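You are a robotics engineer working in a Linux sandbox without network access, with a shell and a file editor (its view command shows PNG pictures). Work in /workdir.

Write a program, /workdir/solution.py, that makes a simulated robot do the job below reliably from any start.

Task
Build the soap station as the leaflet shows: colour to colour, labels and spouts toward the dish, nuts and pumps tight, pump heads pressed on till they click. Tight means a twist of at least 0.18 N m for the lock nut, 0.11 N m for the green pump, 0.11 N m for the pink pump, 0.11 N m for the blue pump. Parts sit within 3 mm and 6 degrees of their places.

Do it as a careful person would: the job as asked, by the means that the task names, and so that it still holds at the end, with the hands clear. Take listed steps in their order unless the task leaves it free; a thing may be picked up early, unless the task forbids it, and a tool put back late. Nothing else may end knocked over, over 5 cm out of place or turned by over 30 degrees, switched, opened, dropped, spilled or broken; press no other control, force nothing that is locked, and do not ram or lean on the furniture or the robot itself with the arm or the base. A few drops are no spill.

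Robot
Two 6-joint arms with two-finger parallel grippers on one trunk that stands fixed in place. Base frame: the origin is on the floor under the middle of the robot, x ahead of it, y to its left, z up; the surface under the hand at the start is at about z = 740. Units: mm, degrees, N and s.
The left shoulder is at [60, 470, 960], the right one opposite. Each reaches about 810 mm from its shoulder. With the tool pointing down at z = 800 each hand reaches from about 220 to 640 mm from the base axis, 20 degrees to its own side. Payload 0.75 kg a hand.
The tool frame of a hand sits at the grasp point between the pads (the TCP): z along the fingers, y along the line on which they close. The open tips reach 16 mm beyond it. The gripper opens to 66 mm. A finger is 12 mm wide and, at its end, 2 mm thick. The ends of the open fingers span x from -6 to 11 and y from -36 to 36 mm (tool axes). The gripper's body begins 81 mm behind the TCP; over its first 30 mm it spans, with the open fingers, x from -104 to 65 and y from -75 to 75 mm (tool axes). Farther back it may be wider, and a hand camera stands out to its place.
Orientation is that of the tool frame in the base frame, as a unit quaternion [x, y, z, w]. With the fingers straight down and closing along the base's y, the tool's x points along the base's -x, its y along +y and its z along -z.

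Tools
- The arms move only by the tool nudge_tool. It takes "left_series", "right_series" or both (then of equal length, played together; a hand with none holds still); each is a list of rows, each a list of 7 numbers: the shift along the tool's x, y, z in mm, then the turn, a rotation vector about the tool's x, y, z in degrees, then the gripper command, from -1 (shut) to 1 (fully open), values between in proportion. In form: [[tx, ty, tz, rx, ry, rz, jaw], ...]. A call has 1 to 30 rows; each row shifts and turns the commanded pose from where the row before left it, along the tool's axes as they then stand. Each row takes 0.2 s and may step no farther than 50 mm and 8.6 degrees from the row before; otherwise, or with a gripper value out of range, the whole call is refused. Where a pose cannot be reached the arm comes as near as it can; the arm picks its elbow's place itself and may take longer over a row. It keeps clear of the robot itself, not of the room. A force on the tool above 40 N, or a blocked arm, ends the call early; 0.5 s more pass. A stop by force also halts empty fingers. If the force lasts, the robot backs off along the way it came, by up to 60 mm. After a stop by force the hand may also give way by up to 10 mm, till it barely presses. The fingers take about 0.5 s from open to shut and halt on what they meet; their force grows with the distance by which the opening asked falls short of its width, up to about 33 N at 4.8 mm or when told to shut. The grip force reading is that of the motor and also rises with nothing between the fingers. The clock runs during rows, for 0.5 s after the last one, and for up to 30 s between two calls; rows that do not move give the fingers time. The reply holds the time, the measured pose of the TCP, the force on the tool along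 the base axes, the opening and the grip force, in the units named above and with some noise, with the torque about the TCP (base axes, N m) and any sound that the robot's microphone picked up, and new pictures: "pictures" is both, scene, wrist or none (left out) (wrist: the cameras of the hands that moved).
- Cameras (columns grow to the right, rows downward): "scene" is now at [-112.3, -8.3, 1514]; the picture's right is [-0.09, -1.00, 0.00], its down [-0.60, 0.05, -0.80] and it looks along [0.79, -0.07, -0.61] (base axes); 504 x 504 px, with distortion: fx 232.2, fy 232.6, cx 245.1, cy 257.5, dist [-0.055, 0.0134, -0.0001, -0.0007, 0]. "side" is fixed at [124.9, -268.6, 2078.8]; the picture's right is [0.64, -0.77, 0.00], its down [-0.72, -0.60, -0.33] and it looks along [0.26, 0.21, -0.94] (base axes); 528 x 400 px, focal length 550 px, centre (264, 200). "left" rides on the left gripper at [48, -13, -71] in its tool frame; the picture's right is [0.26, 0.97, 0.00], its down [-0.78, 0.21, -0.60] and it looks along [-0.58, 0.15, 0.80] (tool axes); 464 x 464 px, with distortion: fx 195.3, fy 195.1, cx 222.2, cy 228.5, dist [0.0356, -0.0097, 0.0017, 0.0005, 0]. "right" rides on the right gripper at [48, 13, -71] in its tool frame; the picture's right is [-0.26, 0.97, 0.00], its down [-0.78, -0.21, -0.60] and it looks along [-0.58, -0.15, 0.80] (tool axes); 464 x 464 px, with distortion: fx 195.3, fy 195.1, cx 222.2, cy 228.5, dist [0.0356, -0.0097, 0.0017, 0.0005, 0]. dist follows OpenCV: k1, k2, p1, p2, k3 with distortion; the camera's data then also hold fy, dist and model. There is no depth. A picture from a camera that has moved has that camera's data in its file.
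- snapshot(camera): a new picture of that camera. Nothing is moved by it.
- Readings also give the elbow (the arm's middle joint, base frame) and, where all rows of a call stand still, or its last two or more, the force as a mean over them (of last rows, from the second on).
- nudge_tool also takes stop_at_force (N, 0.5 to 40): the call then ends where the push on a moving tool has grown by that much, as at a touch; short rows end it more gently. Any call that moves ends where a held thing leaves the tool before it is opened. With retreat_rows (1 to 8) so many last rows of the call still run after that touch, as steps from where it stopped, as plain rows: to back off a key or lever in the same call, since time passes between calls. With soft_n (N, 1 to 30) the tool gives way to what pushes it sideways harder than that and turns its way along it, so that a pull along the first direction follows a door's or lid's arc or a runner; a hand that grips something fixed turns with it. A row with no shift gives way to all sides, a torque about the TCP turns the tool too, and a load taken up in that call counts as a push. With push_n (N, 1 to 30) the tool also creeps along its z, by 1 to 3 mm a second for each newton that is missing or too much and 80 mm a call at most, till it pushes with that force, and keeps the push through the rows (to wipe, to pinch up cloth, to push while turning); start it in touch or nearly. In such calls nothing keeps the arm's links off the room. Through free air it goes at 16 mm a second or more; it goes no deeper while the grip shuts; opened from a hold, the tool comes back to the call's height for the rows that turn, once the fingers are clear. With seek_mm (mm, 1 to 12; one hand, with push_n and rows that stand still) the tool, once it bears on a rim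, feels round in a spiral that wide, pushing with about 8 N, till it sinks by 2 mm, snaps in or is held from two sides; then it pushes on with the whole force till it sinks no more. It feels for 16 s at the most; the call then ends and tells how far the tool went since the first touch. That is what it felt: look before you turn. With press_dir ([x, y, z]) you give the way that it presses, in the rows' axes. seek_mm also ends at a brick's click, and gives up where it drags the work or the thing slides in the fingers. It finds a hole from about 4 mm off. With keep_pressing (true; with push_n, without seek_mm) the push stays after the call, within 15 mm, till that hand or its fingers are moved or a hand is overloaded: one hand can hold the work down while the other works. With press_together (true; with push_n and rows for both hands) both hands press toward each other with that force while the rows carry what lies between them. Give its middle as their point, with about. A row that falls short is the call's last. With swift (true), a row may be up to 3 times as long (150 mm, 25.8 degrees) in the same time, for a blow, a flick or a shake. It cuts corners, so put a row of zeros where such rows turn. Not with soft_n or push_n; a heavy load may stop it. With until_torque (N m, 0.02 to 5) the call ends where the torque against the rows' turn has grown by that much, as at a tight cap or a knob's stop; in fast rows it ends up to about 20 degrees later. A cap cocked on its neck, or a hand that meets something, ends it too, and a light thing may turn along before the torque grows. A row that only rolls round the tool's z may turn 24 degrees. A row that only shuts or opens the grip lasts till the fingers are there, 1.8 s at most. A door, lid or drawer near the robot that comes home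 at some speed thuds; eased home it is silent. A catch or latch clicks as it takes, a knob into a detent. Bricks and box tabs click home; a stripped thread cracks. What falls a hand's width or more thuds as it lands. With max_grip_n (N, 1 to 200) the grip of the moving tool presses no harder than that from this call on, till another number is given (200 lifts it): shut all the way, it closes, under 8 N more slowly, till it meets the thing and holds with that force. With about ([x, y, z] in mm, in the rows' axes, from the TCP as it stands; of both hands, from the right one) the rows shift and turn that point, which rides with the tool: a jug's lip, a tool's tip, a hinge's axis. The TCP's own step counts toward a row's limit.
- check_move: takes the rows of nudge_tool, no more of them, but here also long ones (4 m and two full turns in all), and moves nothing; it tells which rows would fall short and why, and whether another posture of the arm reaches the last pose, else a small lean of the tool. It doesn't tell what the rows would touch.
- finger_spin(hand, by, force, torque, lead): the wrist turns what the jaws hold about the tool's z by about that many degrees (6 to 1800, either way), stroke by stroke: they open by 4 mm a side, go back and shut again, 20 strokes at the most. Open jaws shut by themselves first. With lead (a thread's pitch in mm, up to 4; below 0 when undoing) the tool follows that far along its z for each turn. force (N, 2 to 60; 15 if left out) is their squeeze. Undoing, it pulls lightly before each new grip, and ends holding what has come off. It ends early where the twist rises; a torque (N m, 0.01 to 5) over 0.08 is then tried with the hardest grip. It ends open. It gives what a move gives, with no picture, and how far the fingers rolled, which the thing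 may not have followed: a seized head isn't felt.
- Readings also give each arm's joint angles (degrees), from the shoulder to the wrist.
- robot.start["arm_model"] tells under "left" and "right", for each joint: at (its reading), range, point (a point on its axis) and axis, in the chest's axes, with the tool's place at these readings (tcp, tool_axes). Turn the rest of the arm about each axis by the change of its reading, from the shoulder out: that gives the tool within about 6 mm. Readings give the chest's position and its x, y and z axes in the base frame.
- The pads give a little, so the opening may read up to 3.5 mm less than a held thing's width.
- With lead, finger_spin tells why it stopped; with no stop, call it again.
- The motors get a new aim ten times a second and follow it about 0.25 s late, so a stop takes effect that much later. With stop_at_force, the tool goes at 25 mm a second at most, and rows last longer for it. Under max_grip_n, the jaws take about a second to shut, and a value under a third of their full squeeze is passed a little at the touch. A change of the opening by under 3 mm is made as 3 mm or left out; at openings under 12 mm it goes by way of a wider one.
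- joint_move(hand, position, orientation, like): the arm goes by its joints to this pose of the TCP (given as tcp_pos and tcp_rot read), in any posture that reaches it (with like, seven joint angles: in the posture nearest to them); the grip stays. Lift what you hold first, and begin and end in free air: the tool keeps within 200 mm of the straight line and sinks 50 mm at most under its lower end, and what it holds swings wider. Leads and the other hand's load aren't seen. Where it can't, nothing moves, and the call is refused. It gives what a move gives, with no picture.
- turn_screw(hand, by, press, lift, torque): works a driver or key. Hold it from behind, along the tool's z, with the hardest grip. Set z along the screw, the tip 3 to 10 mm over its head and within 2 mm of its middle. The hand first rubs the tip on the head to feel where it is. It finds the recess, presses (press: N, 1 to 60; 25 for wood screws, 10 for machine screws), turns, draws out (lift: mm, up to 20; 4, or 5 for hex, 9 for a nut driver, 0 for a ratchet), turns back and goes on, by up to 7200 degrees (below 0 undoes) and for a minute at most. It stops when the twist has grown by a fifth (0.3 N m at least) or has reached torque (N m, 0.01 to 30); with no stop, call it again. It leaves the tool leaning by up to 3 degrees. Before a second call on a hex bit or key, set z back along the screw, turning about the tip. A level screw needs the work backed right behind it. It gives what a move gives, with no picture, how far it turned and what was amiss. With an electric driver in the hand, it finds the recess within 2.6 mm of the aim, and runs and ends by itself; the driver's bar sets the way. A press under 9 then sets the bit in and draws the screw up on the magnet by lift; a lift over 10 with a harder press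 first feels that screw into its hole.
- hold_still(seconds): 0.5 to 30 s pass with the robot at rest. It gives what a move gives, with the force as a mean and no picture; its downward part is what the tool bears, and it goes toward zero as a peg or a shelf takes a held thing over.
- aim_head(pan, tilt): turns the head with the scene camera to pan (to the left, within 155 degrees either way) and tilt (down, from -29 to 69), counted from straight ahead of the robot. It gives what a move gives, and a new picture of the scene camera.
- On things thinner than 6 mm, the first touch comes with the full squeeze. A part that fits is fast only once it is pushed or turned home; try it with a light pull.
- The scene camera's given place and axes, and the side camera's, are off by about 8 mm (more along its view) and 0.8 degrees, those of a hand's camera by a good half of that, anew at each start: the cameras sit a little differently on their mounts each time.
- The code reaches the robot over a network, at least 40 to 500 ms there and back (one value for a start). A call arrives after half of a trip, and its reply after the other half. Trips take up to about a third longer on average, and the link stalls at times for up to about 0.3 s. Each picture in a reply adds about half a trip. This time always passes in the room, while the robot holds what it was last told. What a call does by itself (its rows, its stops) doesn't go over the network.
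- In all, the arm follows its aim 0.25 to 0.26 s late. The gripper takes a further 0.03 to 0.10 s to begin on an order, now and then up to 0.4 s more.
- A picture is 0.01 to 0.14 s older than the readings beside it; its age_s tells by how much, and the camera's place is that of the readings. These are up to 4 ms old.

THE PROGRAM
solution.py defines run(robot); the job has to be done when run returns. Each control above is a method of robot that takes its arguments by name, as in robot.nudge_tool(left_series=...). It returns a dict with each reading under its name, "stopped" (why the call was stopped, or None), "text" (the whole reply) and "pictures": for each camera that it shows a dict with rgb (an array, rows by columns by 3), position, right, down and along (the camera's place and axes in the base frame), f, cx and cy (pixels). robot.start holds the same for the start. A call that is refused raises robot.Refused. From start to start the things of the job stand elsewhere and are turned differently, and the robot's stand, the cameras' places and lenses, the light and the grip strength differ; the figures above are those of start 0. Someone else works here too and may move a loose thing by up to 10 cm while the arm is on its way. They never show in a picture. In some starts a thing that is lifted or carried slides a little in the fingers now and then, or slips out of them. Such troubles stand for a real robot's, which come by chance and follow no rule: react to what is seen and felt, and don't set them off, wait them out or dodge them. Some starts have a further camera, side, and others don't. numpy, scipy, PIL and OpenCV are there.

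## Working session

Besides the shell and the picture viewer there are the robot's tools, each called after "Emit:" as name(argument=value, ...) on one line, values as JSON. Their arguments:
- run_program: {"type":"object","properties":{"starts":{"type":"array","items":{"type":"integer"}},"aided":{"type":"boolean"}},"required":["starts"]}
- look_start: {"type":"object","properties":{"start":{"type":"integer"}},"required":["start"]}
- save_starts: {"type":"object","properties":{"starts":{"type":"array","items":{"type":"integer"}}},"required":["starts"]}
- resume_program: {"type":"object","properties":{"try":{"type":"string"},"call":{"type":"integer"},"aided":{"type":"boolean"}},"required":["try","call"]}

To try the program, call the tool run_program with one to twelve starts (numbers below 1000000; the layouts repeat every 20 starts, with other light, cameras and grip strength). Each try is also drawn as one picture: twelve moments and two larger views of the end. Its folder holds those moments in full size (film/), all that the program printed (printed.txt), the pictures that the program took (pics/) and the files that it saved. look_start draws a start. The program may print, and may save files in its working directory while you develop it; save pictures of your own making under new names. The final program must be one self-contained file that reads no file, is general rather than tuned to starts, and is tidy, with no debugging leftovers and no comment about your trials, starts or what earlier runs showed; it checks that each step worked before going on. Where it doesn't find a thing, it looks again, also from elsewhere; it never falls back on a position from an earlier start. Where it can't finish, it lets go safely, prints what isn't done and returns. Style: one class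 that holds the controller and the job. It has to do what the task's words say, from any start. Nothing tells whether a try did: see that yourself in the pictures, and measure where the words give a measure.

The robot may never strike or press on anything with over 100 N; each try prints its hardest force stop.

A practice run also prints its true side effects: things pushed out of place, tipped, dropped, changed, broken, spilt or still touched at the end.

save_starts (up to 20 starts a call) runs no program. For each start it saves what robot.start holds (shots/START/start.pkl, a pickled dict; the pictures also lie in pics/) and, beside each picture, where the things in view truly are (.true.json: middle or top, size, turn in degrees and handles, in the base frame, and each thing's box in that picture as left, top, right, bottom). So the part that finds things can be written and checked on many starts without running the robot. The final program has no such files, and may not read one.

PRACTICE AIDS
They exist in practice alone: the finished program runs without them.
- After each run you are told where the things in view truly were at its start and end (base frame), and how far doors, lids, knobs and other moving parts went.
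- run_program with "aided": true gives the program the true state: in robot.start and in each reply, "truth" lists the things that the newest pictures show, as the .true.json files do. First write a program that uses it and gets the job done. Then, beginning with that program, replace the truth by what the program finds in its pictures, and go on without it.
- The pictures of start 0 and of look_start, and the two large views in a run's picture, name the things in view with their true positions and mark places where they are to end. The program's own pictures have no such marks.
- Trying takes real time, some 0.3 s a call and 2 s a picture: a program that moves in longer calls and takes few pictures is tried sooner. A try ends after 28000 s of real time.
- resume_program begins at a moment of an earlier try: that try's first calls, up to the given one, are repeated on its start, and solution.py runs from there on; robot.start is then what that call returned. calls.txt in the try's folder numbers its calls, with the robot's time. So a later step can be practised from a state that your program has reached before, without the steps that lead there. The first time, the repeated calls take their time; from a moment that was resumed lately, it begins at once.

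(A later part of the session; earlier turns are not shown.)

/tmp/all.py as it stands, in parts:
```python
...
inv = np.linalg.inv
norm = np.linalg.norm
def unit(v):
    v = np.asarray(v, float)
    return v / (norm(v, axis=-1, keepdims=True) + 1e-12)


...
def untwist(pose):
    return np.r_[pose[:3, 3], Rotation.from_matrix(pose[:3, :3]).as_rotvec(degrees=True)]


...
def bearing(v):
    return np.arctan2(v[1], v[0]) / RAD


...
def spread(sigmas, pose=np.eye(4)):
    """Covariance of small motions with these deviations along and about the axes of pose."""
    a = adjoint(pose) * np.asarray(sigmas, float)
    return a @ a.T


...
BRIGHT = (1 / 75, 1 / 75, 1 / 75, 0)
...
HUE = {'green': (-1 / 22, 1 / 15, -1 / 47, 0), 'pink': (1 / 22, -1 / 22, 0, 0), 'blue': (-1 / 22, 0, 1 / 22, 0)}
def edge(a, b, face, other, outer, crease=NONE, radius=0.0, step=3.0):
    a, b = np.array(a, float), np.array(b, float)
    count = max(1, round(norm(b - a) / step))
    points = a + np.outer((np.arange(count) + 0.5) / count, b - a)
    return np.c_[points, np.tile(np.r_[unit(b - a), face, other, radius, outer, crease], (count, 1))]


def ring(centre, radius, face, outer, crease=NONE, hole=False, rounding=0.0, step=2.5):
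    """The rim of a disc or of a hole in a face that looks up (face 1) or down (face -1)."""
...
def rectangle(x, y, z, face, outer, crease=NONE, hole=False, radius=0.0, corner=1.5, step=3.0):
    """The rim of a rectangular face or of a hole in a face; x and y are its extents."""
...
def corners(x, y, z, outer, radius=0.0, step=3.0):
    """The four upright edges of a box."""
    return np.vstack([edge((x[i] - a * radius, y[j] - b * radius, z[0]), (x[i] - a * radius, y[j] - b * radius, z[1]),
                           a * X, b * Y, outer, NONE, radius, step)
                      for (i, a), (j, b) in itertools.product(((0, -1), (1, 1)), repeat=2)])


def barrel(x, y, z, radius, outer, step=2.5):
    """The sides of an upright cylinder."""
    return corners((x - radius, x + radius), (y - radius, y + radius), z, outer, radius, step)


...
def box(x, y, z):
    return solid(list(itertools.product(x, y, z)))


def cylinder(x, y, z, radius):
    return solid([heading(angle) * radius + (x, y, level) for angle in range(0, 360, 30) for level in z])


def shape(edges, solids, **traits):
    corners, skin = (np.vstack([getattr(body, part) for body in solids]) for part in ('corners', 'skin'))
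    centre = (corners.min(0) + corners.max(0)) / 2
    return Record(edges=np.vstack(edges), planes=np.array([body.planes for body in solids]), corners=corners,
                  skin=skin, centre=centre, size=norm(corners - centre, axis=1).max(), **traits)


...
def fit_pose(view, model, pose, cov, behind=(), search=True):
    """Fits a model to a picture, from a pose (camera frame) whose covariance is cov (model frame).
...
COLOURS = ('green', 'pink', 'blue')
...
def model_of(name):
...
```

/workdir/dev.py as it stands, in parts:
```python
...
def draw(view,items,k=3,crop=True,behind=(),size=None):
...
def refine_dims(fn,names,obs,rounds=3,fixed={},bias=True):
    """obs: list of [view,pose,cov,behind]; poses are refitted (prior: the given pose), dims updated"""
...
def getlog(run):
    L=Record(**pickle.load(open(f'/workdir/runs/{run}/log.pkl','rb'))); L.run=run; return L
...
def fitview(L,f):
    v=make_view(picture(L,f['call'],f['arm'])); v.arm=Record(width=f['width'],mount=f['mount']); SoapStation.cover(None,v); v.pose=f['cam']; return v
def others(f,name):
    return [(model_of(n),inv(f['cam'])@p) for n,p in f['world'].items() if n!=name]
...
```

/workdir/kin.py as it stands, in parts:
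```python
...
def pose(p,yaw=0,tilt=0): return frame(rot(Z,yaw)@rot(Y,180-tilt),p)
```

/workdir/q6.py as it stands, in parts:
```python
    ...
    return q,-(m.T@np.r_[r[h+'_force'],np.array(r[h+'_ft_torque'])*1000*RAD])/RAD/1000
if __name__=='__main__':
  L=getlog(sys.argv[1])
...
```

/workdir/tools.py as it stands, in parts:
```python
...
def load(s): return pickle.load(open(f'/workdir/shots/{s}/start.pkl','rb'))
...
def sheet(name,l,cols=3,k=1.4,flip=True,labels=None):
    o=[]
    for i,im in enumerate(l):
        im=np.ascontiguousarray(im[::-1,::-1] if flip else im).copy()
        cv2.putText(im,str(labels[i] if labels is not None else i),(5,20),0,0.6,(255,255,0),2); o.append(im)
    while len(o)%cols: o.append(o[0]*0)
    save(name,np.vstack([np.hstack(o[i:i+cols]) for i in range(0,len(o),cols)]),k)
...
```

```bash
cd /workdir && cat > q9.py <<'E'
import glob,re,sys,collections
kind=sys.argv[1]
for f in sorted(glob.glob('runs/0[2-9]*/trace.txt')):
    if not any(a in f for a in sys.argv[2:]): continue
    cur=None
    for l in open(f):
        w=l.split()
        if len(w)<3 or not w[0].isdigit(): continue
        if w[2]=='plan':
            if cur: print(cur)
            cur=f[5:8]+'_'+f[14:17]+' '+w[0]+' '+w[-2][0]+w[-1] if kind in w[3:-3] else None
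        if cur is None: continue
        if w[2] in('hover','sought','down','left','sunk'):
            v=[float(x) for x in re.findall(r'-?\d+\.?\d*(?:e-?\d+)?',l.split('[')[1])]
            cur+={'hover':' H(%.1f,%.1f)'%tuple(v[:2]),'sought':' S(%.0f,%.0f,%.0f)'%tuple(v[:3]),'down':' d%.0f'%v[2],'left':' ok(%.1f,%.1f)'%tuple(v[:2]),'sunk':' %.0f,%.0f,%.1f'%tuple(v[:3])}[w[2]].replace('-0,','0,')
            if w[2]=='left': print(cur); cur=None
        elif w[2]=='TROUBLE': print(cur+' !'+' '.join(w[-3:])[:20]); cur=None
E
python q9.py dish 027_ | cut -c1-260; echo; python q9.py bar 027_ 026_ | cut -c1-330;  echo; python q9.py nut 027_ | cut -c1-260
```

```text
027_161 48 r20 H(0.0,-0.6) 0,-1,5.9 0,-1,5.3 0,-1,5.0 1,-1,5.0 S(3,-1,6) H(-0.8,1.7) 1,0,7.7 2,-2,7.3 2,-2,6.5 2,-2,6.4 S(2,0,5) S(2,-4,4) H(-0.9,-0.4) -3,0,5.2 -1,-1,6.4 0,-1,6.6 0,-1,6.3 S(2,1,3) d2 ok(0.0,0.4)
027_162 32 r40 H(0.2,0.0) 2,1,8.1 1,1,7.0 1,1,7.0 3,1,6.9 S(3,0,7) H(-0.3,2.6) -1,0,10.0 3,3,11.9 -1,-1,6.0 1,1,6.7 1,2,6.4 S(1,-1,4) S(2,0,2) d-0 ok(0.2,-0.8)
027_163 67 r30 H(0.8,0.9) 1,-1,4.9 1,0,2.3 1,-1,0.8 d-0 ok(0.0,-0.8)
027_164 46 r30 H(-0.9,0.3) 3,-2,10.1 0,0,6.8 1,-1,6.6 1,0,5.8 S(-3,2,-1) d-1 ok(-0.3,0.1)
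027_166 54 r30 H(0.0,0.4) 1,2,9.0 0,-1,6.0 1,-1,4.1 2,0,3.0 2,0,3.0 2,0,3.0 S(1,-2,-0) d-0 ok(-0.3,-1.0)
027_168 310 r40 H(0.8,0.9) 1,2,10.3 1,1,9.9 1,3,10.3 S(2,0,1) d-1 ok(0.7,-0.6)
027_170 33 l10 H(-1.1,0.2) 0,0,8.8 1,1,6.0 1,1,6.0 1,1,5.9 1,1,5.9 S(2,0,2) d4 S(2,-1,-0) d-0 ok(0.0,-0.7)
027_171 328 r40 H(-0.3,0.0) 0,-1,7.6 2,1,6.8 1,0,5.5 1,1,4.9 2,0,3.3 1,0,2.9 S(4,-1,-2) d-2 ok(1.3,-3.1)
027_176 57 r30 H(-2.7,1.2) 2,-1,9.5 1,-1,7.5 1,0,6.4 2,0,6.1 S(4,-1,0) d6 H(1.1,0.2) 2,-1,9.7 1,1,6.4 1,0,5.8 2,0,6.2 2,-1,5.4 S(0,1,-1) d-1 ok(0.0,0.4)
027_179 71 r20 H(-0.1,-0.4) 0,0,8.7 0,0,5.6 -1,0,1.4 d-0 ok(-0.0,0.8)

026_140 312 r-10 !the measured one
026_140 335 r-10 H(0.2,0.5) -1,0,25.0 0,-1,25.6 0,-1,25.2 0,-1,25.0 S(1,-1,20) S(1,-2,20) H(-0.7,1.1) 1,1,29.3 1,1,25.8 2,0,26.0 0,1,21.4 1,1,17.9 d0 ok(1.6,0.3)
026_157 197 r30 H(0.1,-0.8) -1,0,25.0 0,0,18.9 0,0,14.8 d1 ok(1.2,0.2)
027_161 196 r10 H(0.4,0.7) 1,-1,29.4 1,-1,26.8 2,-2,27.1 1,-1,27.0 2,-2,27.1 S(-5,-5,28) H(0.6,0.3) 2,0,30.9 1,-1,28.1 1,-1,26.9 2,-1,26.8 3,-1,26.7 3,-1,26.7 S(8,-1,27) H(-1.5,0.2) -1,0,28.8 0,0,26.6 -1,0,23.1 -1,-1,18.6 0,-1,16.0 d0 ok(0.3,-1.0)
027_162 228 r-20 H(-1.8,0.6) 1,0,29.5 0,0,26.1 0,0,22.0 1,-1,18.0 d12 S(0,-2,12) d12 H(-0.5,-1.5) -1,1,27.7 -2,2,26.4 -2,1,26.3 -2,1,24.3 -1,1,20.6 -1,1,14.9 d2 ok(-1.1,1.2)
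027_164 199 r-30 H(-0.9,-0.8) 0,0,29.8 0,1,27.1 0,1,27.3 0,1,27.4 1,0,27.9 S(-1,-2,28) H(0.3,0.1) 1,0,28.4 0,1,24.9 0,0,21.0 0,0,18.7 0,0,15.7 d0 ok(-0.8,0.4)
027_166 286 r-30 H(-0.2,-0.9) -1,0,28.7 0,0,27.4 0,0,26.1 0,0,26.1 1,-1,25.1 1,0,25.2 S(3,0,24) S(5,-6,17) d22 !the measured one
027_170 162 r-40 H(-0.9,0.3) 0,0,28.8 -2,0,27.0 -1,0,25.7 -1,0,25.4 -1,0,25.3 -1,0,25.4 S(0,-1,12) d13 S(1,0,1) d-2 ok(1.1,-0.9)
027_176 217 r-30 !where it was
027_176 231 r-30 H(-0.0,-0.1) 0,-1,24.0 1,-1,18.2 d1 ok(0.7,-1.0)
027_179 203 r10 H(0.1,0.3) 0,0,26.3 -1,0,22.7 0,0,19.0 0,0,15.5 d0 ok(0.8,-0.5)

027_161 252 r10 H(-0.7,-0.3) 0,0,15.4 1,0,11.3 0,0,8.6 d9 ok(-0.1,-0.1)
027_161 275 r40 H(-1.9,0.1) 1,0,16.1 1,0,15.2 0,0,14.8 0,0,14.3 S(2,-1,12) S(15,-9,14) H(0.2,1.9) 1,0,16.3 1,0,14.3 1,0,14.0 1,0,14.0 2,0,14.1 S(3,-3,12) S(7,-6,14) H(-0.9,2.9) -2,0,17.4 -2,-1,15.9 0,0,15.3 -1,-1,14.5 S(3,-2,8) d18 H(1.3,-1.6) 0,-1,19.0 1,-1,1
027_162 273 r10 !where it was
027_162 287 r10 H(-0.2,0.2) 2,1,15.9 0,-1,10.7 0,0,8.1 d8 ok(0.1,0.0)
027_162 307 r50 H(0.7,-1.0) 0,2,14.4 0,1,13.7 0,1,13.2 S(0,2,10) d22 H(-0.4,-0.2) -1,0,14.2 0,0,8.6 d9 ok(-0.0,-0.1)
027_164 239 l40 H(-0.2,0.1) -1,0,15.8 -1,1,11.1 -1,1,9.0 d9 ok(-0.4,-0.0)
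027_164 257 r10 !where it was
027_164 271 r20 H(3.1,-1.0) 0,0,15.6 0,0,13.8 -1,0,8.6 d8 ok(-0.2,0.2)
027_170 198 l20 H(-0.0,0.7) 0,0,16.5 0,1,11.9 0,1,8.7 d9 ok(-0.1,0.1)
027_170 221 r20 H(-0.1,0.0) -1,-1,9.4 0,-1,8.6 d9 ok(-0.3,-0.1)
027_170 352 l0 H(-1.2,1.4) 1,-1,10.6 1,-1,10.5 1,-1,10.5 1,-1,10.5 S(11,1,11) H(0.7,-0.5) 0,0,15.6 1,0,12.2 0,0,12.1 0,0,12.0 0,0,12.0 S(11,10,10) d10 ok(0.0,-0.0)
027_176 251 l50 H(0.0,0.1) 0,0,15.6 0,0,15.3 1,0,15.3 1,0,15.3 S(0,2,10) d16 H(-0.6,0.1) -1,0,15.0 -1,1,11.5 0,2,8.7 d9 ok(-0.1,0.3)
027_176 281 r10 H(-0.2,-0.5) -1,0,11.7 -2,0,9.4 -2,0,9.4 -2,0,9.4 -2,0,9.4 d9 ok(-0.1,0.0)
027_179 231 r10 H(-0.2,0.1) 0,0,15.0 0,0,11.3 0,0,8.5 d8 ok(0.0,0.1)
027_179 250 r40 H(0.9,-0.4) 1,0,19.7 1,0,16.2 0,0,14.8 0,0,12.0 -1,1,9.0 d9 ok(-0.3,-0.1)
```

```bash
cd /workdir && cat src/b_vision.py
```

```text
# ---------------------------------------------------------------- outlines of things
# An outline is a table of samples along a thing's edges. Each has a point, the edge's direction,
# the normals of the two faces that meet there, the radius of the rounding between them, and the
# colour contrast that is expected across it: against the background, and between the two faces.

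PLANES = 14
NONE = (0, 0, 0, 0)
BRIGHT = (1 / 75, 1 / 75, 1 / 75, 0)
FAINT = (1 / 40, 1 / 40, 1 / 40, 0)
DARK = (-1 / 50, -1 / 50, -1 / 50, 0)
EITHER = (1 / 50, 1 / 50, 1 / 50, 1)
WOOD = (1 / 25, 0, -1 / 25, 0)
HUE = {'green': (-1 / 22, 1 / 15, -1 / 47, 0), 'pink': (1 / 22, -1 / 22, 0, 0), 'blue': (-1 / 22, 0, 1 / 22, 0)}


def edge(a, b, face, other, outer, crease=NONE, radius=0.0, step=3.0):
    a, b = np.array(a, float), np.array(b, float)
    count = max(1, round(norm(b - a) / step))
    points = a + np.outer((np.arange(count) + 0.5) / count, b - a)
    return np.c_[points, np.tile(np.r_[unit(b - a), face, other, radius, outer, crease], (count, 1))]


def ring(centre, radius, face, outer, crease=NONE, hole=False, rounding=0.0, step=2.5):
    """The rim of a disc or of a hole in a face that looks up (face 1) or down (face -1)."""
    count = max(12, round(2 * np.pi * radius / step))
    rows = []
    for angle in np.arange(count) * 360 / count:
        out = heading(angle)
        wall = -out if hole else out
        rows.append(np.r_[centre + out * radius - rounding * (wall + face * Z), np.cross(Z, out),
                          face * Z, wall, rounding, outer, crease])
    return np.array(rows)


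def rectangle(x, y, z, face, outer, crease=NONE, hole=False, radius=0.0, corner=1.5, step=3.0):
    """The rim of a rectangular face or of a hole in a face; x and y are its extents."""
    s, rows = -1 if hole else 1, []
    for side, i in ((-1, 0), (1, 1)):
        level, across, along = z - face * radius, y[i] - side * s * radius, x[i] - side * s * radius
        rows.append(edge((x[0] + corner, across, level), (x[1] - corner, across, level),
                         face * Z, side * s * Y, outer, crease, radius, step))
        rows.append(edge((along, y[0] + corner, level), (along, y[1] - corner, level),
                         face * Z, side * s * X, outer, crease, radius, step))
    return np.vstack(rows)


def corners(x, y, z, outer, radius=0.0, step=3.0):
    """The four upright edges of a box."""
    return np.vstack([edge((x[i] - a * radius, y[j] - b * radius, z[0]), (x[i] - a * radius, y[j] - b * radius, z[1]),
                           a * X, b * Y, outer, NONE, radius, step)
                      for (i, a), (j, b) in itertools.product(((0, -1), (1, 1)), repeat=2)])


def barrel(x, y, z, radius, outer, step=2.5):
    """The sides of an upright cylinder."""
    return corners((x - radius, x + radius), (y - radius, y + radius), z, outer, radius, step)


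def solid(points):
    """The convex body round these points: its corners, its bounding planes and samples of its skin."""
    hull = ConvexHull(np.array(points, float))
    planes = np.unique(hull.equations.round(3), axis=0)
    skin = []
    for triangle in hull.points[hull.simplices]:
        count = int(np.ptp(triangle, axis=0).max() / 4) + 1
        a, b = np.nonzero(np.tri(count + 1)[::-1])
        skin.append(np.c_[a, b, count - a - b] @ triangle / count)
    skin = np.vstack(skin)
    return Record(corners=hull.points[hull.vertices], planes=np.resize(planes, (PLANES, 4)),
                  skin=skin[np.unique((skin / 3.5).round(), axis=0, return_index=True)[1]])


def box(x, y, z):
    return solid(list(itertools.product(x, y, z)))


def cylinder(x, y, z, radius):
    return solid([heading(angle) * radius + (x, y, level) for angle in range(0, 360, 30) for level in z])


def shape(edges, solids, **traits):
    corners, skin = (np.vstack([getattr(body, part) for body in solids]) for part in ('corners', 'skin'))
    centre = (corners.min(0) + corners.max(0)) / 2
    return Record(edges=np.vstack(edges), planes=np.array([body.planes for body in solids]), corners=corners,
                  skin=skin, centre=centre, size=norm(corners - centre, axis=1).max(), **traits)


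def distances(planes, points):
    """How far each point lies outside the nearest of these solids, at least; below zero inside."""
    return (planes[..., :3] @ points.T + planes[..., 3:]).max(1).min(0)


def hidden(planes, points, eye, grow=-1.2):
    """Which of the points lie behind one of these solids, seen from the eye."""
    start = planes[..., :3] @ points.T + planes[..., 3:] - grow
    fall = start - (planes[..., :3] @ eye + planes[..., 3] - grow)[..., None] + 1e-9
    enter, leave = np.where(fall > 0, start / fall, 0).max(1), np.where(fall < 0, start / fall, 1).min(1)
    return (np.minimum(leave, 1) > np.maximum(enter, 0)).any(0)


def visible_edges(model, eye):
    """Point, direction, inward direction and contrast of the samples that show from the eye."""
    e = model.edges
    centre, along, face, other, radius = e[:, :3], e[:, 3:6], e[:, 6:9], e[:, 9:12], e[:, 12:13]
    sight = unit(eye - centre)
    first, second = (face * sight).sum(1) > 0, (other * sight).sum(1) > 0
    outer = first != second
    out = unit(np.cross(along, sight))
    out *= np.sign((out * (face + other)).sum(1, keepdims=True))
    points = centre + radius * np.where(outer[:, None], out, unit(face + other))
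    inward = np.where(outer[:, None], -out, -other)
    cue = np.where(outer[:, None], e[:, 13:17], e[:, 17:21])
    keep = (first | second) & cue.any(1)
    keep[keep] = ~hidden(model.planes, points[keep], eye)
    return points[keep], along[keep], inward[keep], cue[keep]


# ---------------------------------------------------------------- pictures

GAMMA = 2.2


def make_view(picture):
    fy = picture.get('fy', picture['f'])
    axes = Rotation.from_matrix(np.array([picture['right'], picture['down'], picture['along']]).T).as_matrix()
    rgb = np.asarray(picture['rgb'], np.float32)
    return Record(rgb=rgb, light=cv2.GaussianBlur((rgb / 255) ** GAMMA, (0, 0), 0.6), blurred={},
                  pose=frame(axes, picture['position']), covered=np.zeros(rgb.shape[:2], np.float32),
                  matrix=np.array([[picture['f'], 0, picture['cx']], [0, fy, picture['cy']], [0, 0, 1]]),
                  dist=np.asarray(picture.get('dist', np.zeros(5)), float), things=[])


def pixels(view, points):
    """Where points, given in the camera's frame, show in the picture."""
    depth = np.maximum(points[..., 2], 1e-3)
    x, y = np.clip(points[..., 0] / depth, -1.6, 1.6), np.clip(points[..., 1] / depth, -1.6, 1.6)
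    k1, k2, p1, p2, k3 = view.dist
    r2 = x * x + y * y
    gain = 1 + r2 * (k1 + r2 * (k2 + r2 * k3))
    u = x * gain + 2 * p1 * x * y + p2 * (r2 + 2 * x * x)
    v = y * gain + p1 * (r2 + 2 * y * y) + 2 * p2 * x * y
    return np.stack([u, v], -1) * view.matrix.diagonal()[:2] + view.matrix[:2, 2]


def rays(view, uv):
    flat = cv2.undistortPoints(np.asarray(uv, float).reshape(-1, 1, 2), view.matrix, view.dist).reshape(-1, 2)
    return np.c_[flat, np.ones(len(flat))]


def on_level(view, uv, z):
    """The points at height z that show at these pixels."""
    ray = rays(view, uv) @ view.pose[:3, :3].T
    return view.pose[:3, 3] + ray * (z - view.pose[2, 3]) / np.minimum(ray[:, 2:], -1e-3)


def lookup(image, uv, outside=None):
    grid = np.asarray(uv, np.float32).reshape(len(uv), -1, 2)
    border = (dict(borderMode=cv2.BORDER_REPLICATE) if outside is None
              else dict(borderMode=cv2.BORDER_CONSTANT, borderValue=(outside,) * 4))
    return cv2.remap(image, grid, None, cv2.INTER_LINEAR, **border).reshape(uv.shape[:-1] + image.shape[2:])


def blurred(view, sigma):
    if sigma not in view.blurred:
        view.blurred[sigma] = cv2.GaussianBlur(view.rgb, (0, 0), sigma)
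    return view.blurred[sigma]


def in_sight(view, points, behind=()):
    """Which points (camera frame) are in the picture and clear of the fingers and of other things."""
    uv = pixels(view, points)
    clear = (points[:, 2] > 10) & (lookup(view.covered, uv, 1) < 0.5)
    clear &= (uv > 3).all(1) & (uv < np.array(view.rgb.shape[1::-1]) - 4).all(1)
    for model, pose in behind:
        centre, back = place(pose, model.centre), inv(pose)
        near = clear & (norm(np.cross(unit(points), centre), axis=1) < model.size + 2)
        if near.any():
            clear[near] = ~hidden(model.planes, place(back, points[near] - 3 * unit(points[near])), back[:3, 3], 0.7)
    return clear


def project_edges(view, model, pose, behind):
    """A model's visible samples in the picture: pixel, inward normal, contrast, and motion per unit twist."""
    points, along, inward, cue = visible_edges(model, inv(pose)[:3, 3])
    if len(points):
        keep = in_sight(view, place(pose, points), behind)
        points, along, inward, cue = points[keep], along[keep], inward[keep], cue[keep]
    if len(points) < 6:
        return None
    uv = pixels(view, place(pose, points))
    slope = np.stack([pixels(view, place(pose, points + 0.1 * axis)) - uv for axis in (X, Y, Z)], -1) / 0.1
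    tangent = np.einsum('nij,nj->ni', slope, along)
    normal = unit(tangent[:, ::-1] * (1, -1))
    normal *= np.sign(np.einsum('ni,nij,nj->n', normal, slope, inward))[:, None]
    motion = np.concatenate([slope, np.cross(points[:, None], slope) * RAD], -1)
    return Record(uv=uv, normal=normal, cue=cue, motion=motion, points=points,
                  weight=np.minimum(norm(tangent, axis=1), 1.0))


def contrast(image, uv, normal, cue, gap):
    """The contrast across the edge at uv (samples by trials), in units of a plain edge."""
    step = normal[:, None] * gap
    value = np.einsum('nkc,nc->nk', lookup(image, uv + step) - lookup(image, uv - step), cue[:, :3])
    return np.where(cue[:, 3:] > 0, np.abs(value), value)


def search_pose(view, model, pose, cov, behind=()):
    """Searches the poses that cov allows for the one whose outline best lies on the picture's edges."""
    rng = np.random.default_rng(0)
    start, root = pose, np.linalg.cholesky(cov + 1e-9 * np.eye(6))
    mean, factor = np.zeros(6), np.eye(6) * 1.2
    for _ in range(7):
        pose = start @ twist(root @ mean)
        seen = project_edges(view, model, pose, behind)
        if seen is None:
            break
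        pick = slice(None, None, len(seen.uv) // 130 + 1)
        motion = seen.motion[pick] @ root
        reach = np.sqrt(((motion @ factor) ** 2).sum((1, 2)).mean())
        if reach < 0.8:
            break
        sigma = float(np.clip(round(reach / 5), 1, 4))
        trials = rng.standard_normal((900, 6)) @ factor.T
        trials[0] = 0
        uv = seen.uv[pick, None] + (motion @ trials.T).transpose(0, 2, 1)
        value = contrast(blurred(view, sigma), uv, seen.normal[pick], seen.cue[pick], 1.2 * sigma)
        value = value / (np.abs(value) + 1) * (1 - lookup(view.covered, uv, 1))
        score = np.average(value, 0, seen.weight[pick]) - 0.004 * ((mean + trials) ** 2).sum(1)
        best = trials[np.argsort(-score)[:25]]
        centre = best[:3].mean(0)
        factor = np.linalg.cholesky(0.6 * (best - centre).T @ (best - centre) / len(best) + 0.05 * factor @ factor.T)
        mean = mean + centre
    return start @ twist(root @ mean)


def find_edges(view, seen, reach):
    """For each sample: how far inward the picture's edge lies (pixels), and how plain it is (0 to 1)."""
    offsets = np.arange(-reach - 1.5, reach + 1.75, 0.5)
    uv = seen.uv[:, None] + offsets[:, None] * seen.normal[:, None]
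    side = seen.normal[:, None, ::-1] * (1, -1)
    light = sum(lookup(view.light, uv + k * side) for k in (-1, 0, 1)) / 3
    inner, outer = light[:, 4:], light[:, :-4]
    seeming, linear = (np.einsum('nkc,nc->nk', step, seen.cue[:, :3]) for step in (
        255 * (inner ** (1 / GAMMA) - outer ** (1 / GAMMA)), inner - outer))
    seeming, linear = (np.where(seen.cue[:, 3:] > 0, np.abs(a), a) for a in (seeming, linear))
    before, mid, after, seeming = linear[:, :-2], linear[:, 1:-1], linear[:, 2:], seeming[:, 1:-1]
    peak = (mid >= before) & (mid > after) & (seeming > 0.2) & (lookup(view.covered, uv[:, 3:-3], 1) < 0.5)
    plain = np.where(peak, seeming / (np.abs(seeming) + 1), 0)
    k = np.argmax(plain * np.exp(-0.5 * (offsets[3:-3] / reach) ** 2), 1)
    before, mid, after, plain = (a[np.arange(len(k)), k] for a in (before, mid, after, plain))
    return offsets[k + 3] + np.clip(0.25 * (after - before) / np.maximum(2 * mid - before - after, 1e-9), -1, 1), plain


def fit_pose(view, model, pose, cov, behind=(), search=True):
    """Fits a model to a picture, from a pose (camera frame) whose covariance is cov (model frame).

    The result tells the pose, its covariance, what the picture alone says of it (info), the share of
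    the outline that was found, and how far the pose lies from the one expected (in deviations).
    """
    expected, prior = pose, inv(cov + 1e-8 * np.eye(6))
    if search:
        pose = search_pose(view, model, pose, cov, behind)
    for reach in (4, 3, 2.5, 2):
        seen = project_edges(view, model, pose, behind)
        if seen is None:
            return Record(pose=expected, cov=cov, info=np.zeros((6, 6)), pull=np.zeros(6), share=0.0, count=0, shown=0, off=0.0)
        offset, plain = find_edges(view, seen, reach)
        slope = np.einsum('ni,nij->nj', seen.normal, seen.motion)
        away, step = untwist(inv(expected) @ pose), np.zeros(6)
        for _ in range(4):
            miss = offset - slope @ step
            weight = 2 * seen.weight * plain / (1 + (miss / (0.3 * reach)) ** 2) ** 2
            info = (slope.T * weight) @ slope
            step = np.linalg.solve(info + prior, slope.T @ (weight * offset) - prior @ away)
        pose = pose @ twist(step)
    away = untwist(inv(expected) @ pose)
    found = np.minimum(2.5 * plain, 1) * (np.abs(miss) < 1.0)
    return Record(pose=pose, cov=inv(info + prior), info=info, pull=slope.T @ (weight * miss),
                  share=np.average(found, 0, seen.weight), count=(found * seen.weight).sum(), shown=seen.weight.sum(),
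                  off=np.sqrt(away @ prior @ away))
```

```bash
cd /workdir && cat > q10.py <<'E'
from dev import *
import sys
ims=[];lab=[]
for run,c in [('027_start166',184),('027_start166',186),('026_start153',None),('027_start176',None),('027_start179',None)]:
    L=getlog(run)
    if c is None:
        c0={'026_start153':248,'027_start176':149,'027_start179':124}[run]
        F=[f for f in L.fits if f['call']>c0 and f['name'].endswith('bottle')]
        print(run,[(f['call'],round(f['share'],2),f['good'],untwist(inv(f['expected'])@f['pose']).round(1).tolist()) for f in F[:9] if norm(untwist(inv(f['expected'])@f['pose']))>1.5])
        c=[f['call'] for f in F if abs(f['width']-21)<2][1]
    f=[f for f in L.fits if f['call']==c and f['name'].endswith('bottle')][-1]; v=fitview(L,f)
    for key in ('expected','pose'):
        im=draw(v,[(model_of(f['name']),f[key])],4,True,others(f,f['name']),400); ims.append(im); lab.append('%s %d %s'%(run[-3:],c,key))
sheet('a',ims,4,1,True,lab)
E
python q10.py
```

```text
026_start153 [(258, np.float64(0.65), np.True_, [-3.2, 4.1, -0.2, 1.9, 1.4, 0.2])]
027_start176 [(158, np.float64(0.72), np.True_, [1.0, -0.9, 0.1, -0.7, -0.3, -0.2]), (162, np.float64(0.56), np.True_, [7.4, 0.6, -3.4, 0.3, -4.1, -0.3])]
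027_start179 [(132, np.float64(0.75), np.True_, [0.5, 3.8, -0.1, 2.0, -0.4, -0.4]), (148, np.float64(0.77), np.True_, [-1.4, -0.6, 2.6, -0.3, 0.7, -1.0])]
```

View /workdir/v/a.png

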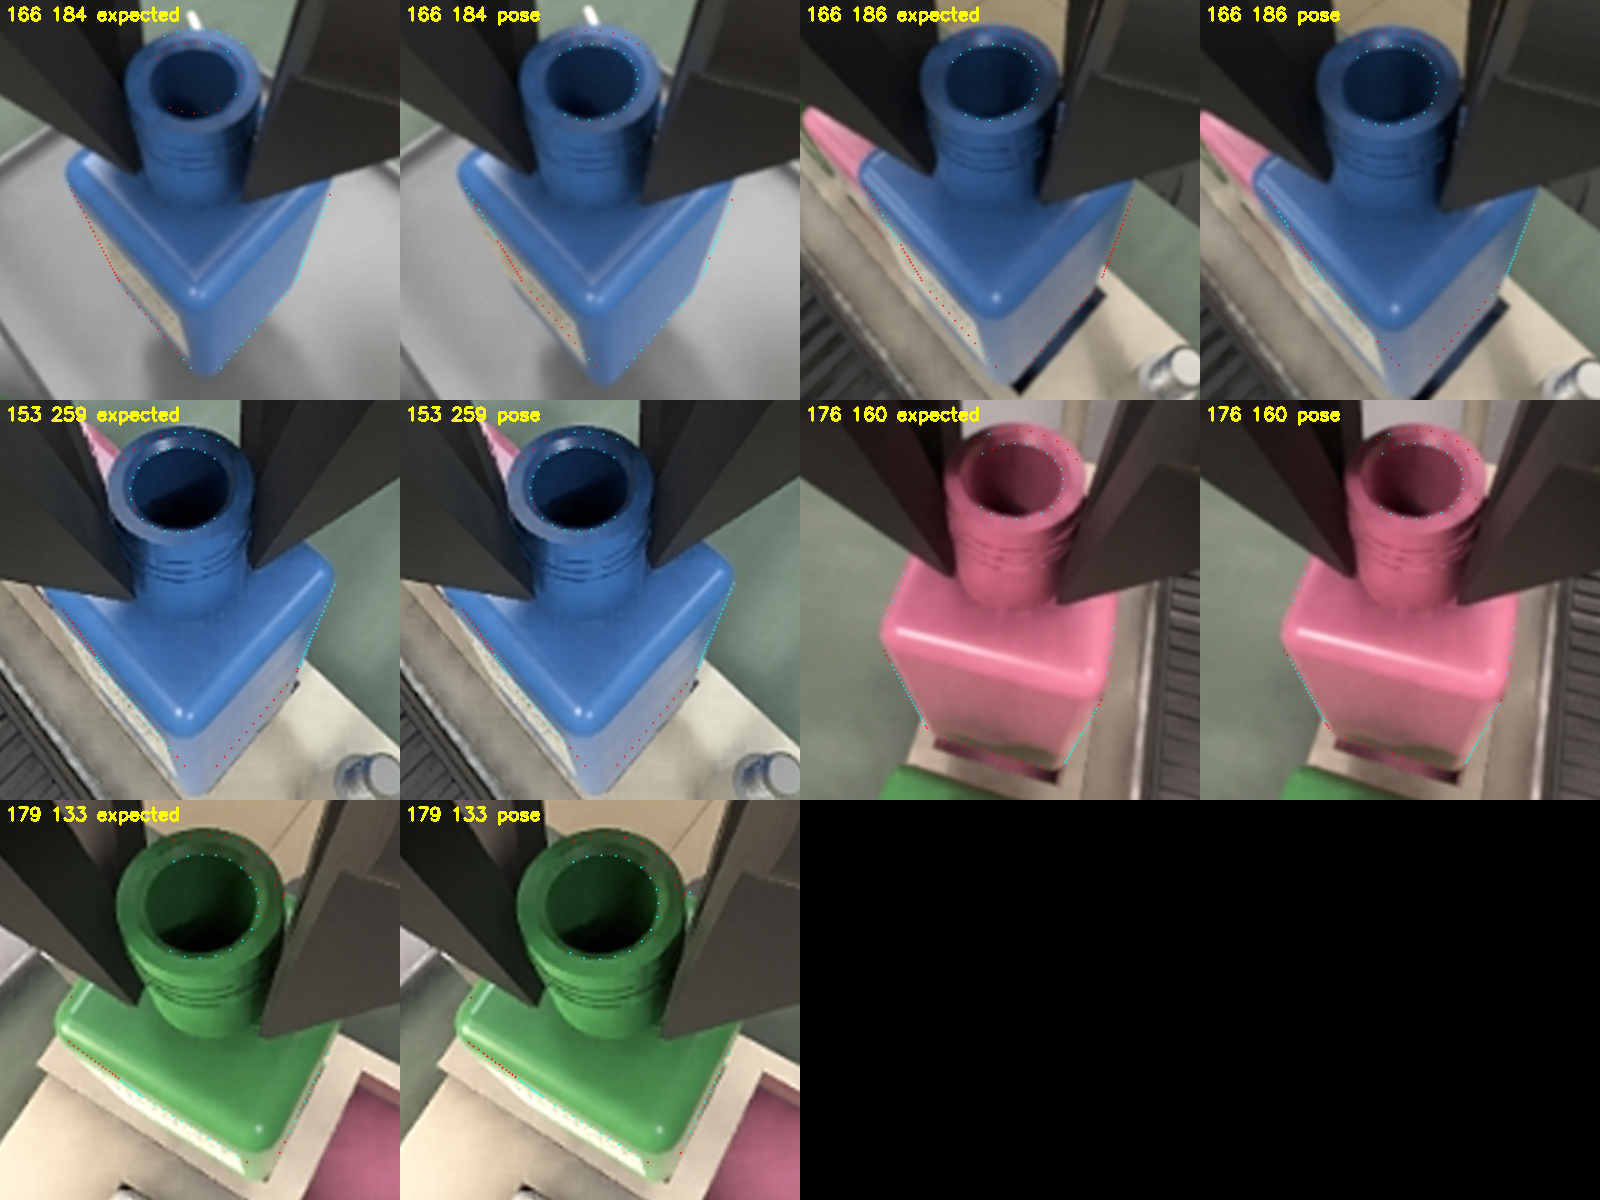

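```bash
cd /workdir && cat > q11.py <<'E'
from dev import *
import sys
obs=[]
for run in sorted(glob.glob('runs/02[67]_*')):
    L=getlog(run[5:])
    calls=[int(l.split()[0]) for l in L.lines if ' gripped ' in l and ' bottle ' in l]
    for c in calls:
        F=[f for f in L.fits if f['call']==c+1 and f['name'].endswith('bottle')]
        G=[f for f in L.fits if c-5<f['call']<c and f['name'].endswith('bottle')]
        if F and G:
            try: obs.append((run[5:],c,F[0]['name'],fitview(L,F[0]),F[0]['expected'],others(F[0],F[0]['name']),fitview(L,G[-1]),G[-1]['expected']))
            except Exception as e: print(run,c,e)
pickle.dump(obs,open('/tmp/held.pkl','wb'))
R=shape([ring(Z*112.3,7.5,1,BRIGHT,BRIGHT,hole=True,step=1)],[cylinder(0,0,(83,112),11)])
out=[]
for run,c,n,v,T,oth,v0,T0 in obs:
    row=[]
    for vv,TT in((v0,T0),(v,T)):
        f=fit_pose(vv,R,TT,spread((1.5,1.5,0.01,.01,.01,.01)))
        d=f.pose[:3,3]-TT[:3,3]; eye=inv(TT)[:3,3]; u=unit(eye*(1,1,0)); dd=TT[:3,:3].T@d
        row+=[dd@u,dd@np.cross(Z,u),f.share]
    out.append(row)
out=np.array(out); print(len(out)); print(out.mean(0),out.std(0)); print(out[:, [0,3]].T.round(1))
E
python q11.py
```

```text
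36
[ 0.93 -0.01  0.84  0.44 -0.16  0.85] [0.77 0.25 0.14 0.74 0.44 0.17]
[[ 0.   1.1  1.9  0.3  0.6  1.7  0.1  0.4  2.1  0.1  1.8  0.   1.3  1.   0.2  1.5  0.2  1.4  1.9  0.1  1.3  1.3  0.1  1.8  1.8  2.5  0.3  0.2  0.5  2.4 -0.   0.9  1.2  0.7  0.1  0.5]
 [ 0.   0.9  1.  -0.5  0.5  0.3 -0.5 -0.6  1.1 -0.7  0.7 -0.2  1.   1.4 -0.2  0.5 -0.4  1.   2.   0.1  0.6  1.  -0.6  1.5  1.5  1.4  0.4  0.2  0.5  2.  -0.  -0.5  0.4  0.  -0.3  0.3]]
```

```bash
cd /workdir && cat >> q11.py <<'E'
for (run,c,n,v,T,oth,v0,T0),o in sorted(zip(obs,out),key=lambda x:x[1][0]): print(run[-3:],c,n[:5],'bearing %4.0f'%bearing(inv(T)[:3,3]),inv(T)[:3,3].round(),o.round(1))
E
python q11.py | tail -36
```

```text
176 135 green bearing -109 [-16. -48. 175.] [-0.   0.   1.  -0.  -0.2  0.8]
161 135 green bearing  -91 [ -1. -49. 179.] [ 0.   0.1  0.9 -0.2  0.   0.8]
140 238 green bearing  -66 [  6. -13. 183.] [0.  0.3 1.  0.  0.2 1. ]
164 162 pink  bearing -104 [-13. -53. 172.] [ 0.1 -0.2  1.   0.1 -0.4  0.9]
157 153 pink  bearing  -12 [ 53. -12. 187.] [ 0.1 -0.   0.9 -0.7 -0.2  1. ]
179 169 pink  bearing  -13 [ 48. -11. 176.] [ 0.1 -0.1  0.9 -0.3  0.1  1. ]
166 161 pink  bearing  -10 [ 51.  -9. 179.] [ 0.1  0.   0.9 -0.6  0.3  1. ]
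153 257 blue  bearing  -38 [ 36. -28. 181.] [ 0.1 -0.1  0.9 -0.5  0.1  0.9]
162 210 blue  bearing   -8 [ 48.  -7. 172.] [ 0.2 -0.1  0.9 -0.4 -0.   1. ]
162 168 green bearing    7 [ 49.   6. 170.] [ 0.2 -0.2  0.9 -0.2 -0.3  1. ]
170 123 pink  bearing  148 [-47.  29. 177.] [ 0.2 -0.1  1.   0.2 -0.2  0.9]
153 146 green bearing -119 [-25. -45. 175.] [ 0.3  0.1  0.7 -0.5  1.1  0.5]
170 100 green bearing  -92 [ -2. -56. 178.] [ 0.3  0.1  0.9  0.4 -0.2  0.9]
153 336 blue  bearing  -38 [ 38. -29. 178.] [ 0.4 -0.2  0.8 -0.6  0.6  0.9]
179 189 blue  bearing   32 [ 42.  26. 174.] [ 0.5 -0.   0.9  0.3 -0.   1. ]
170 144 blue  bearing  -92 [ -2. -55. 178.] [0.5 0.2 0.8 0.5 0.4 0.6]
153 170 pink  bearing -139 [-57. -49. 154.] [ 0.6 -0.1  0.5  0.5 -0.3  0.5]
179 131 green bearing  -51 [ 22. -28. 181.] [ 0.7 -0.3  0.9  0.  -0.3  0.9]
176 157 pink  bearing -169 [-48. -10. 175.] [ 0.9  0.2  0.9 -0.5 -0.5  1. ]
161 178 blue  bearing  -76 [ 12. -48. 177.] [ 1.   0.6  0.8  1.4 -0.   0.9]
140 266 pink  bearing   38 [ 49.  38. 164.] [ 1.1 -0.2  0.6  0.9 -0.3  0.9]
176 198 blue  bearing -109 [-16. -47. 178.] [ 1.2 -0.5  0.9  0.4 -0.5  1. ]
166 138 green bearing  -55 [ 29. -43. 177.] [ 1.3 -0.4  1.   1.  -0.8  1. ]
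164 185 blue  bearing -119 [-27. -48. 171.] [1.3 0.1 0.8 0.6 0.9 0.5]
161 155 pink  bearing  -76 [ 12. -48. 177.] [ 1.3 -0.   0.9  1.  -0.6  0.9]
163 217 green bearing -169 [-82. -16. 128.] [ 1.4 -0.5  0.8  1.  -1.   0.9]
162 190 pink  bearing   36 [ 41.  30. 170.] [ 1.5  0.2  0.9  0.5 -0.1  1. ]
153 193 blue  bearing -140 [-65. -54. 146.] [ 1.7  0.1  0.5  0.3 -0.3  0.5]
166 183 blue  bearing  -41 [ 40. -34. 177.] [ 1.8  0.1  0.9  1.5 -0.5  1. ]
166 268 blue  bearing   65 [ 22.  47. 178.] [ 1.8 -0.4  0.9  1.5 -0.5  0.9]
157 177 blue  bearing  -27 [ 48. -25. 185.] [ 1.8 -0.4  0.8  0.7 -0.7  0.9]
164 142 green bearing  -89 [  1. -55. 171.] [1.9 0.3 0.8 2.  0.  0.7]
140 289 blue  bearing  -80 [  9. -48. 172.] [ 1.9  0.3  0.8  1.  -0.2  0.9]
157 125 green bearing  -19 [ 78. -26. 168.] [ 2.1 -0.   0.9  1.1 -0.6  0.6]
171 483 green bearing -174 [-81.  -9. 147.] [ 2.4  0.3  0.5  2.  -0.4  0.5]
168 463 green bearing -171 [-77. -13. 161.] [ 2.5  0.3  0.6  1.4 -0.5  0.9]
```

```bash
cd /workdir && cat > q12.py <<'E'
from dev import *
import sys
obs={c:[] for c in COLOURS}
for run in sorted(glob.glob('runs/02[67]_*')):
    L=getlog(run[5:])
    calls=[int(l.split()[0]) for l in L.lines if ' gripped ' in l and ' bottle ' in l]
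    for c in calls:
        G=[f for f in L.fits if c-8<f['call']<c and f['name'].endswith('bottle') and f['good']]
        for f in G[:1]+G[-1:]: obs[f['name'].split()[0]].append([fitview(L,f),f['pose'],spread((1.5,1.5,1.5,.4,.4,1.5)),others(f,f['name'])])
pickle.dump(obs,open('/tmp/bot.pkl','wb'))
E
python q12.py; cat > q13.py <<'E'
from dev import *
obs=pickle.load(open('/tmp/bot.pkl','rb'))
for colour in COLOURS:
  def bottle(half=21.85,shoulder=83.05,top=112.,neck=11.05,holez=110.5,hole=7.5,foot=0.):
    hue, side = HUE[colour], (-half, half)
    return shape([corners(side, side, (5, 78), hue, 3.5), rectangle(side, side, shoulder, 1, hue, radius=3.5, corner=5),
                  rectangle(side, side, foot, -1, hue, radius=3.5, corner=5), barrel(0, 0, (92, 110), neck, hue),
                  ring(Z * top, neck, 1, hue, rounding=1), ring(Z * holez, hole, 1, BRIGHT, BRIGHT, hole=True, step=2)],
                 [box((-21.5, 21.5), (-21.5, 21.5), (0, 83)), cylinder(0, 0, (83, 109), 11)], period=360)
  print(colour,len(obs[colour])); refine_dims(bottle,['half','shoulder','top','neck','holez','hole'],obs[colour],3,bias=False)
E
python q13.py
```

```text
green 27
half=21.86(0.06) shoulder=83.38(0.31) top=112.49(0.29) neck=11.11(0.06) holez=110.77(0.29) hole=7.54(0.04) bias -0.00 rms 0.32
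half=21.85(0.06) shoulder=83.42(0.31) top=112.58(0.29) neck=11.16(0.06) holez=110.79(0.29) hole=7.56(0.04) bias 0.00 rms 0.31
half=21.84(0.06) shoulder=83.45(0.31) top=112.62(0.29) neck=11.18(0.06) holez=110.81(0.29) hole=7.56(0.04) bias 0.00 rms 0.31
pink 20
half=21.61(0.07) shoulder=84.57(0.39) top=113.54(0.37) neck=11.05(0.07) holez=111.81(0.37) hole=7.49(0.04) bias 0.00 rms 0.31
half=21.57(0.07) shoulder=84.75(0.38) top=113.74(0.36) neck=11.07(0.07) holez=111.97(0.37) hole=7.51(0.04) bias 0.00 rms 0.25
half=21.56(0.07) shoulder=84.75(0.38) top=113.75(0.36) neck=11.08(0.07) holez=111.98(0.37) hole=7.52(0.04) bias 0.00 rms 0.24
blue 25
half=21.86(0.07) shoulder=83.41(0.35) top=112.52(0.33) neck=11.15(0.06) holez=110.70(0.33) hole=7.58(0.04) bias 0.00 rms 0.34
half=21.84(0.07) shoulder=83.47(0.36) top=112.58(0.33) neck=11.20(0.06) holez=110.68(0.33) hole=7.60(0.04) bias 0.00 rms 0.31
half=21.83(0.07) shoulder=83.50(0.36) top=112.58(0.33) neck=11.23(0.06) holez=110.67(0.33) hole=7.61(0.04) bias 0.00 rms 0.31
```

```bash
cd /workdir && cat > q14.py <<'E'
from dev import *
obs=pickle.load(open('/tmp/bot.pkl','rb'))
def make(colour,label,a=18.,z0=25.,z1=70.):
    hue, side = HUE[colour], (-21.85, 21.85)
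    marks=[edge((-a+1, -21.85, z), (a-1, -21.85, z), -Y, s*Z, hue, hue) for s, z in ((1, z0), (-1, z1))] + [edge((s*a, -21.85, z0+1), (s*a, -21.85, z1-1), -Y, -s*X, hue, hue) for s in (-1, 1)]
    return shape([corners(side, side, (5, 78), hue, 3.5), rectangle(side, side, 83.15, 1, hue, radius=3.5, corner=5),
                  rectangle(side, side, 0, -1, hue, radius=3.5, corner=5), barrel(0, 0, (92, 110), 11.1, hue),
                  ring(Z * 112.3, 11.1, 1, hue, rounding=1), ring(Z * 110.5, 7.55, 1, BRIGHT, BRIGHT, hole=True, step=2)]+marks*label,
                 [box((-21.5, 21.5), (-21.5, 21.5), (0, 83)), cylinder(0, 0, (83, 111.5), 11)], period=360)
if __name__=='__main__':
  ims=[]
  for colour in COLOURS:
    O=sorted(obs[colour],key=lambda o:unit(inv(o[1])[:3,3]-50*Z)[1])[:6]
    def fn(a=17.,z0=25.,z1=70.): return make(colour,1,a,z0,z1)
    O=[[v,fit_pose(v,make(colour,0),T,c,b).pose,c,b] for v,T,c,b in O]
    g=refine_dims(fn,['a','z0','z1'],O,4,bias=False)
    ims+=[draw(v,[(fn(**g),T)],4,True,b,380) for v,T,c,b in O[:4]]
  sheet('a',ims,4,1,True)
E
python q14.py
```

```text
a=16.94(0.12) z0=26.02(0.72) z1=69.11(0.44) bias -0.00 rms 0.35
a=16.91(0.11) z0=26.33(0.60) z1=68.68(0.35) bias -0.00 rms 0.33
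a=16.90(0.12) z0=26.36(0.58) z1=68.56(0.33) bias -0.00 rms 0.32
a=16.90(0.12) z0=26.36(0.58) z1=68.52(0.33) bias -0.00 rms 0.32
a=16.80(0.17) z0=25.92(0.78) z1=68.97(0.50) bias 0.00 rms 0.30
a=16.75(0.16) z0=26.09(0.71) z1=68.62(0.42) bias 0.00 rms 0.28
a=16.75(0.16) z0=26.13(0.71) z1=68.53(0.41) bias 0.00 rms 0.28
a=16.75(0.16) z0=26.10(0.73) z1=68.45(0.43) bias 0.00 rms 0.28
a=16.97(0.10) z0=25.80(0.46) z1=69.59(0.28) bias -0.00 rms 0.30
a=16.97(0.10) z0=25.95(0.43) z1=69.47(0.28) bias -0.00 rms 0.28
a=16.97(0.10) z0=25.98(0.43) z1=69.44(0.28) bias -0.00 rms 0.28
a=16.97(0.10) z0=25.98(0.43) z1=69.42(0.28) bias -0.00 rms 0.28
```

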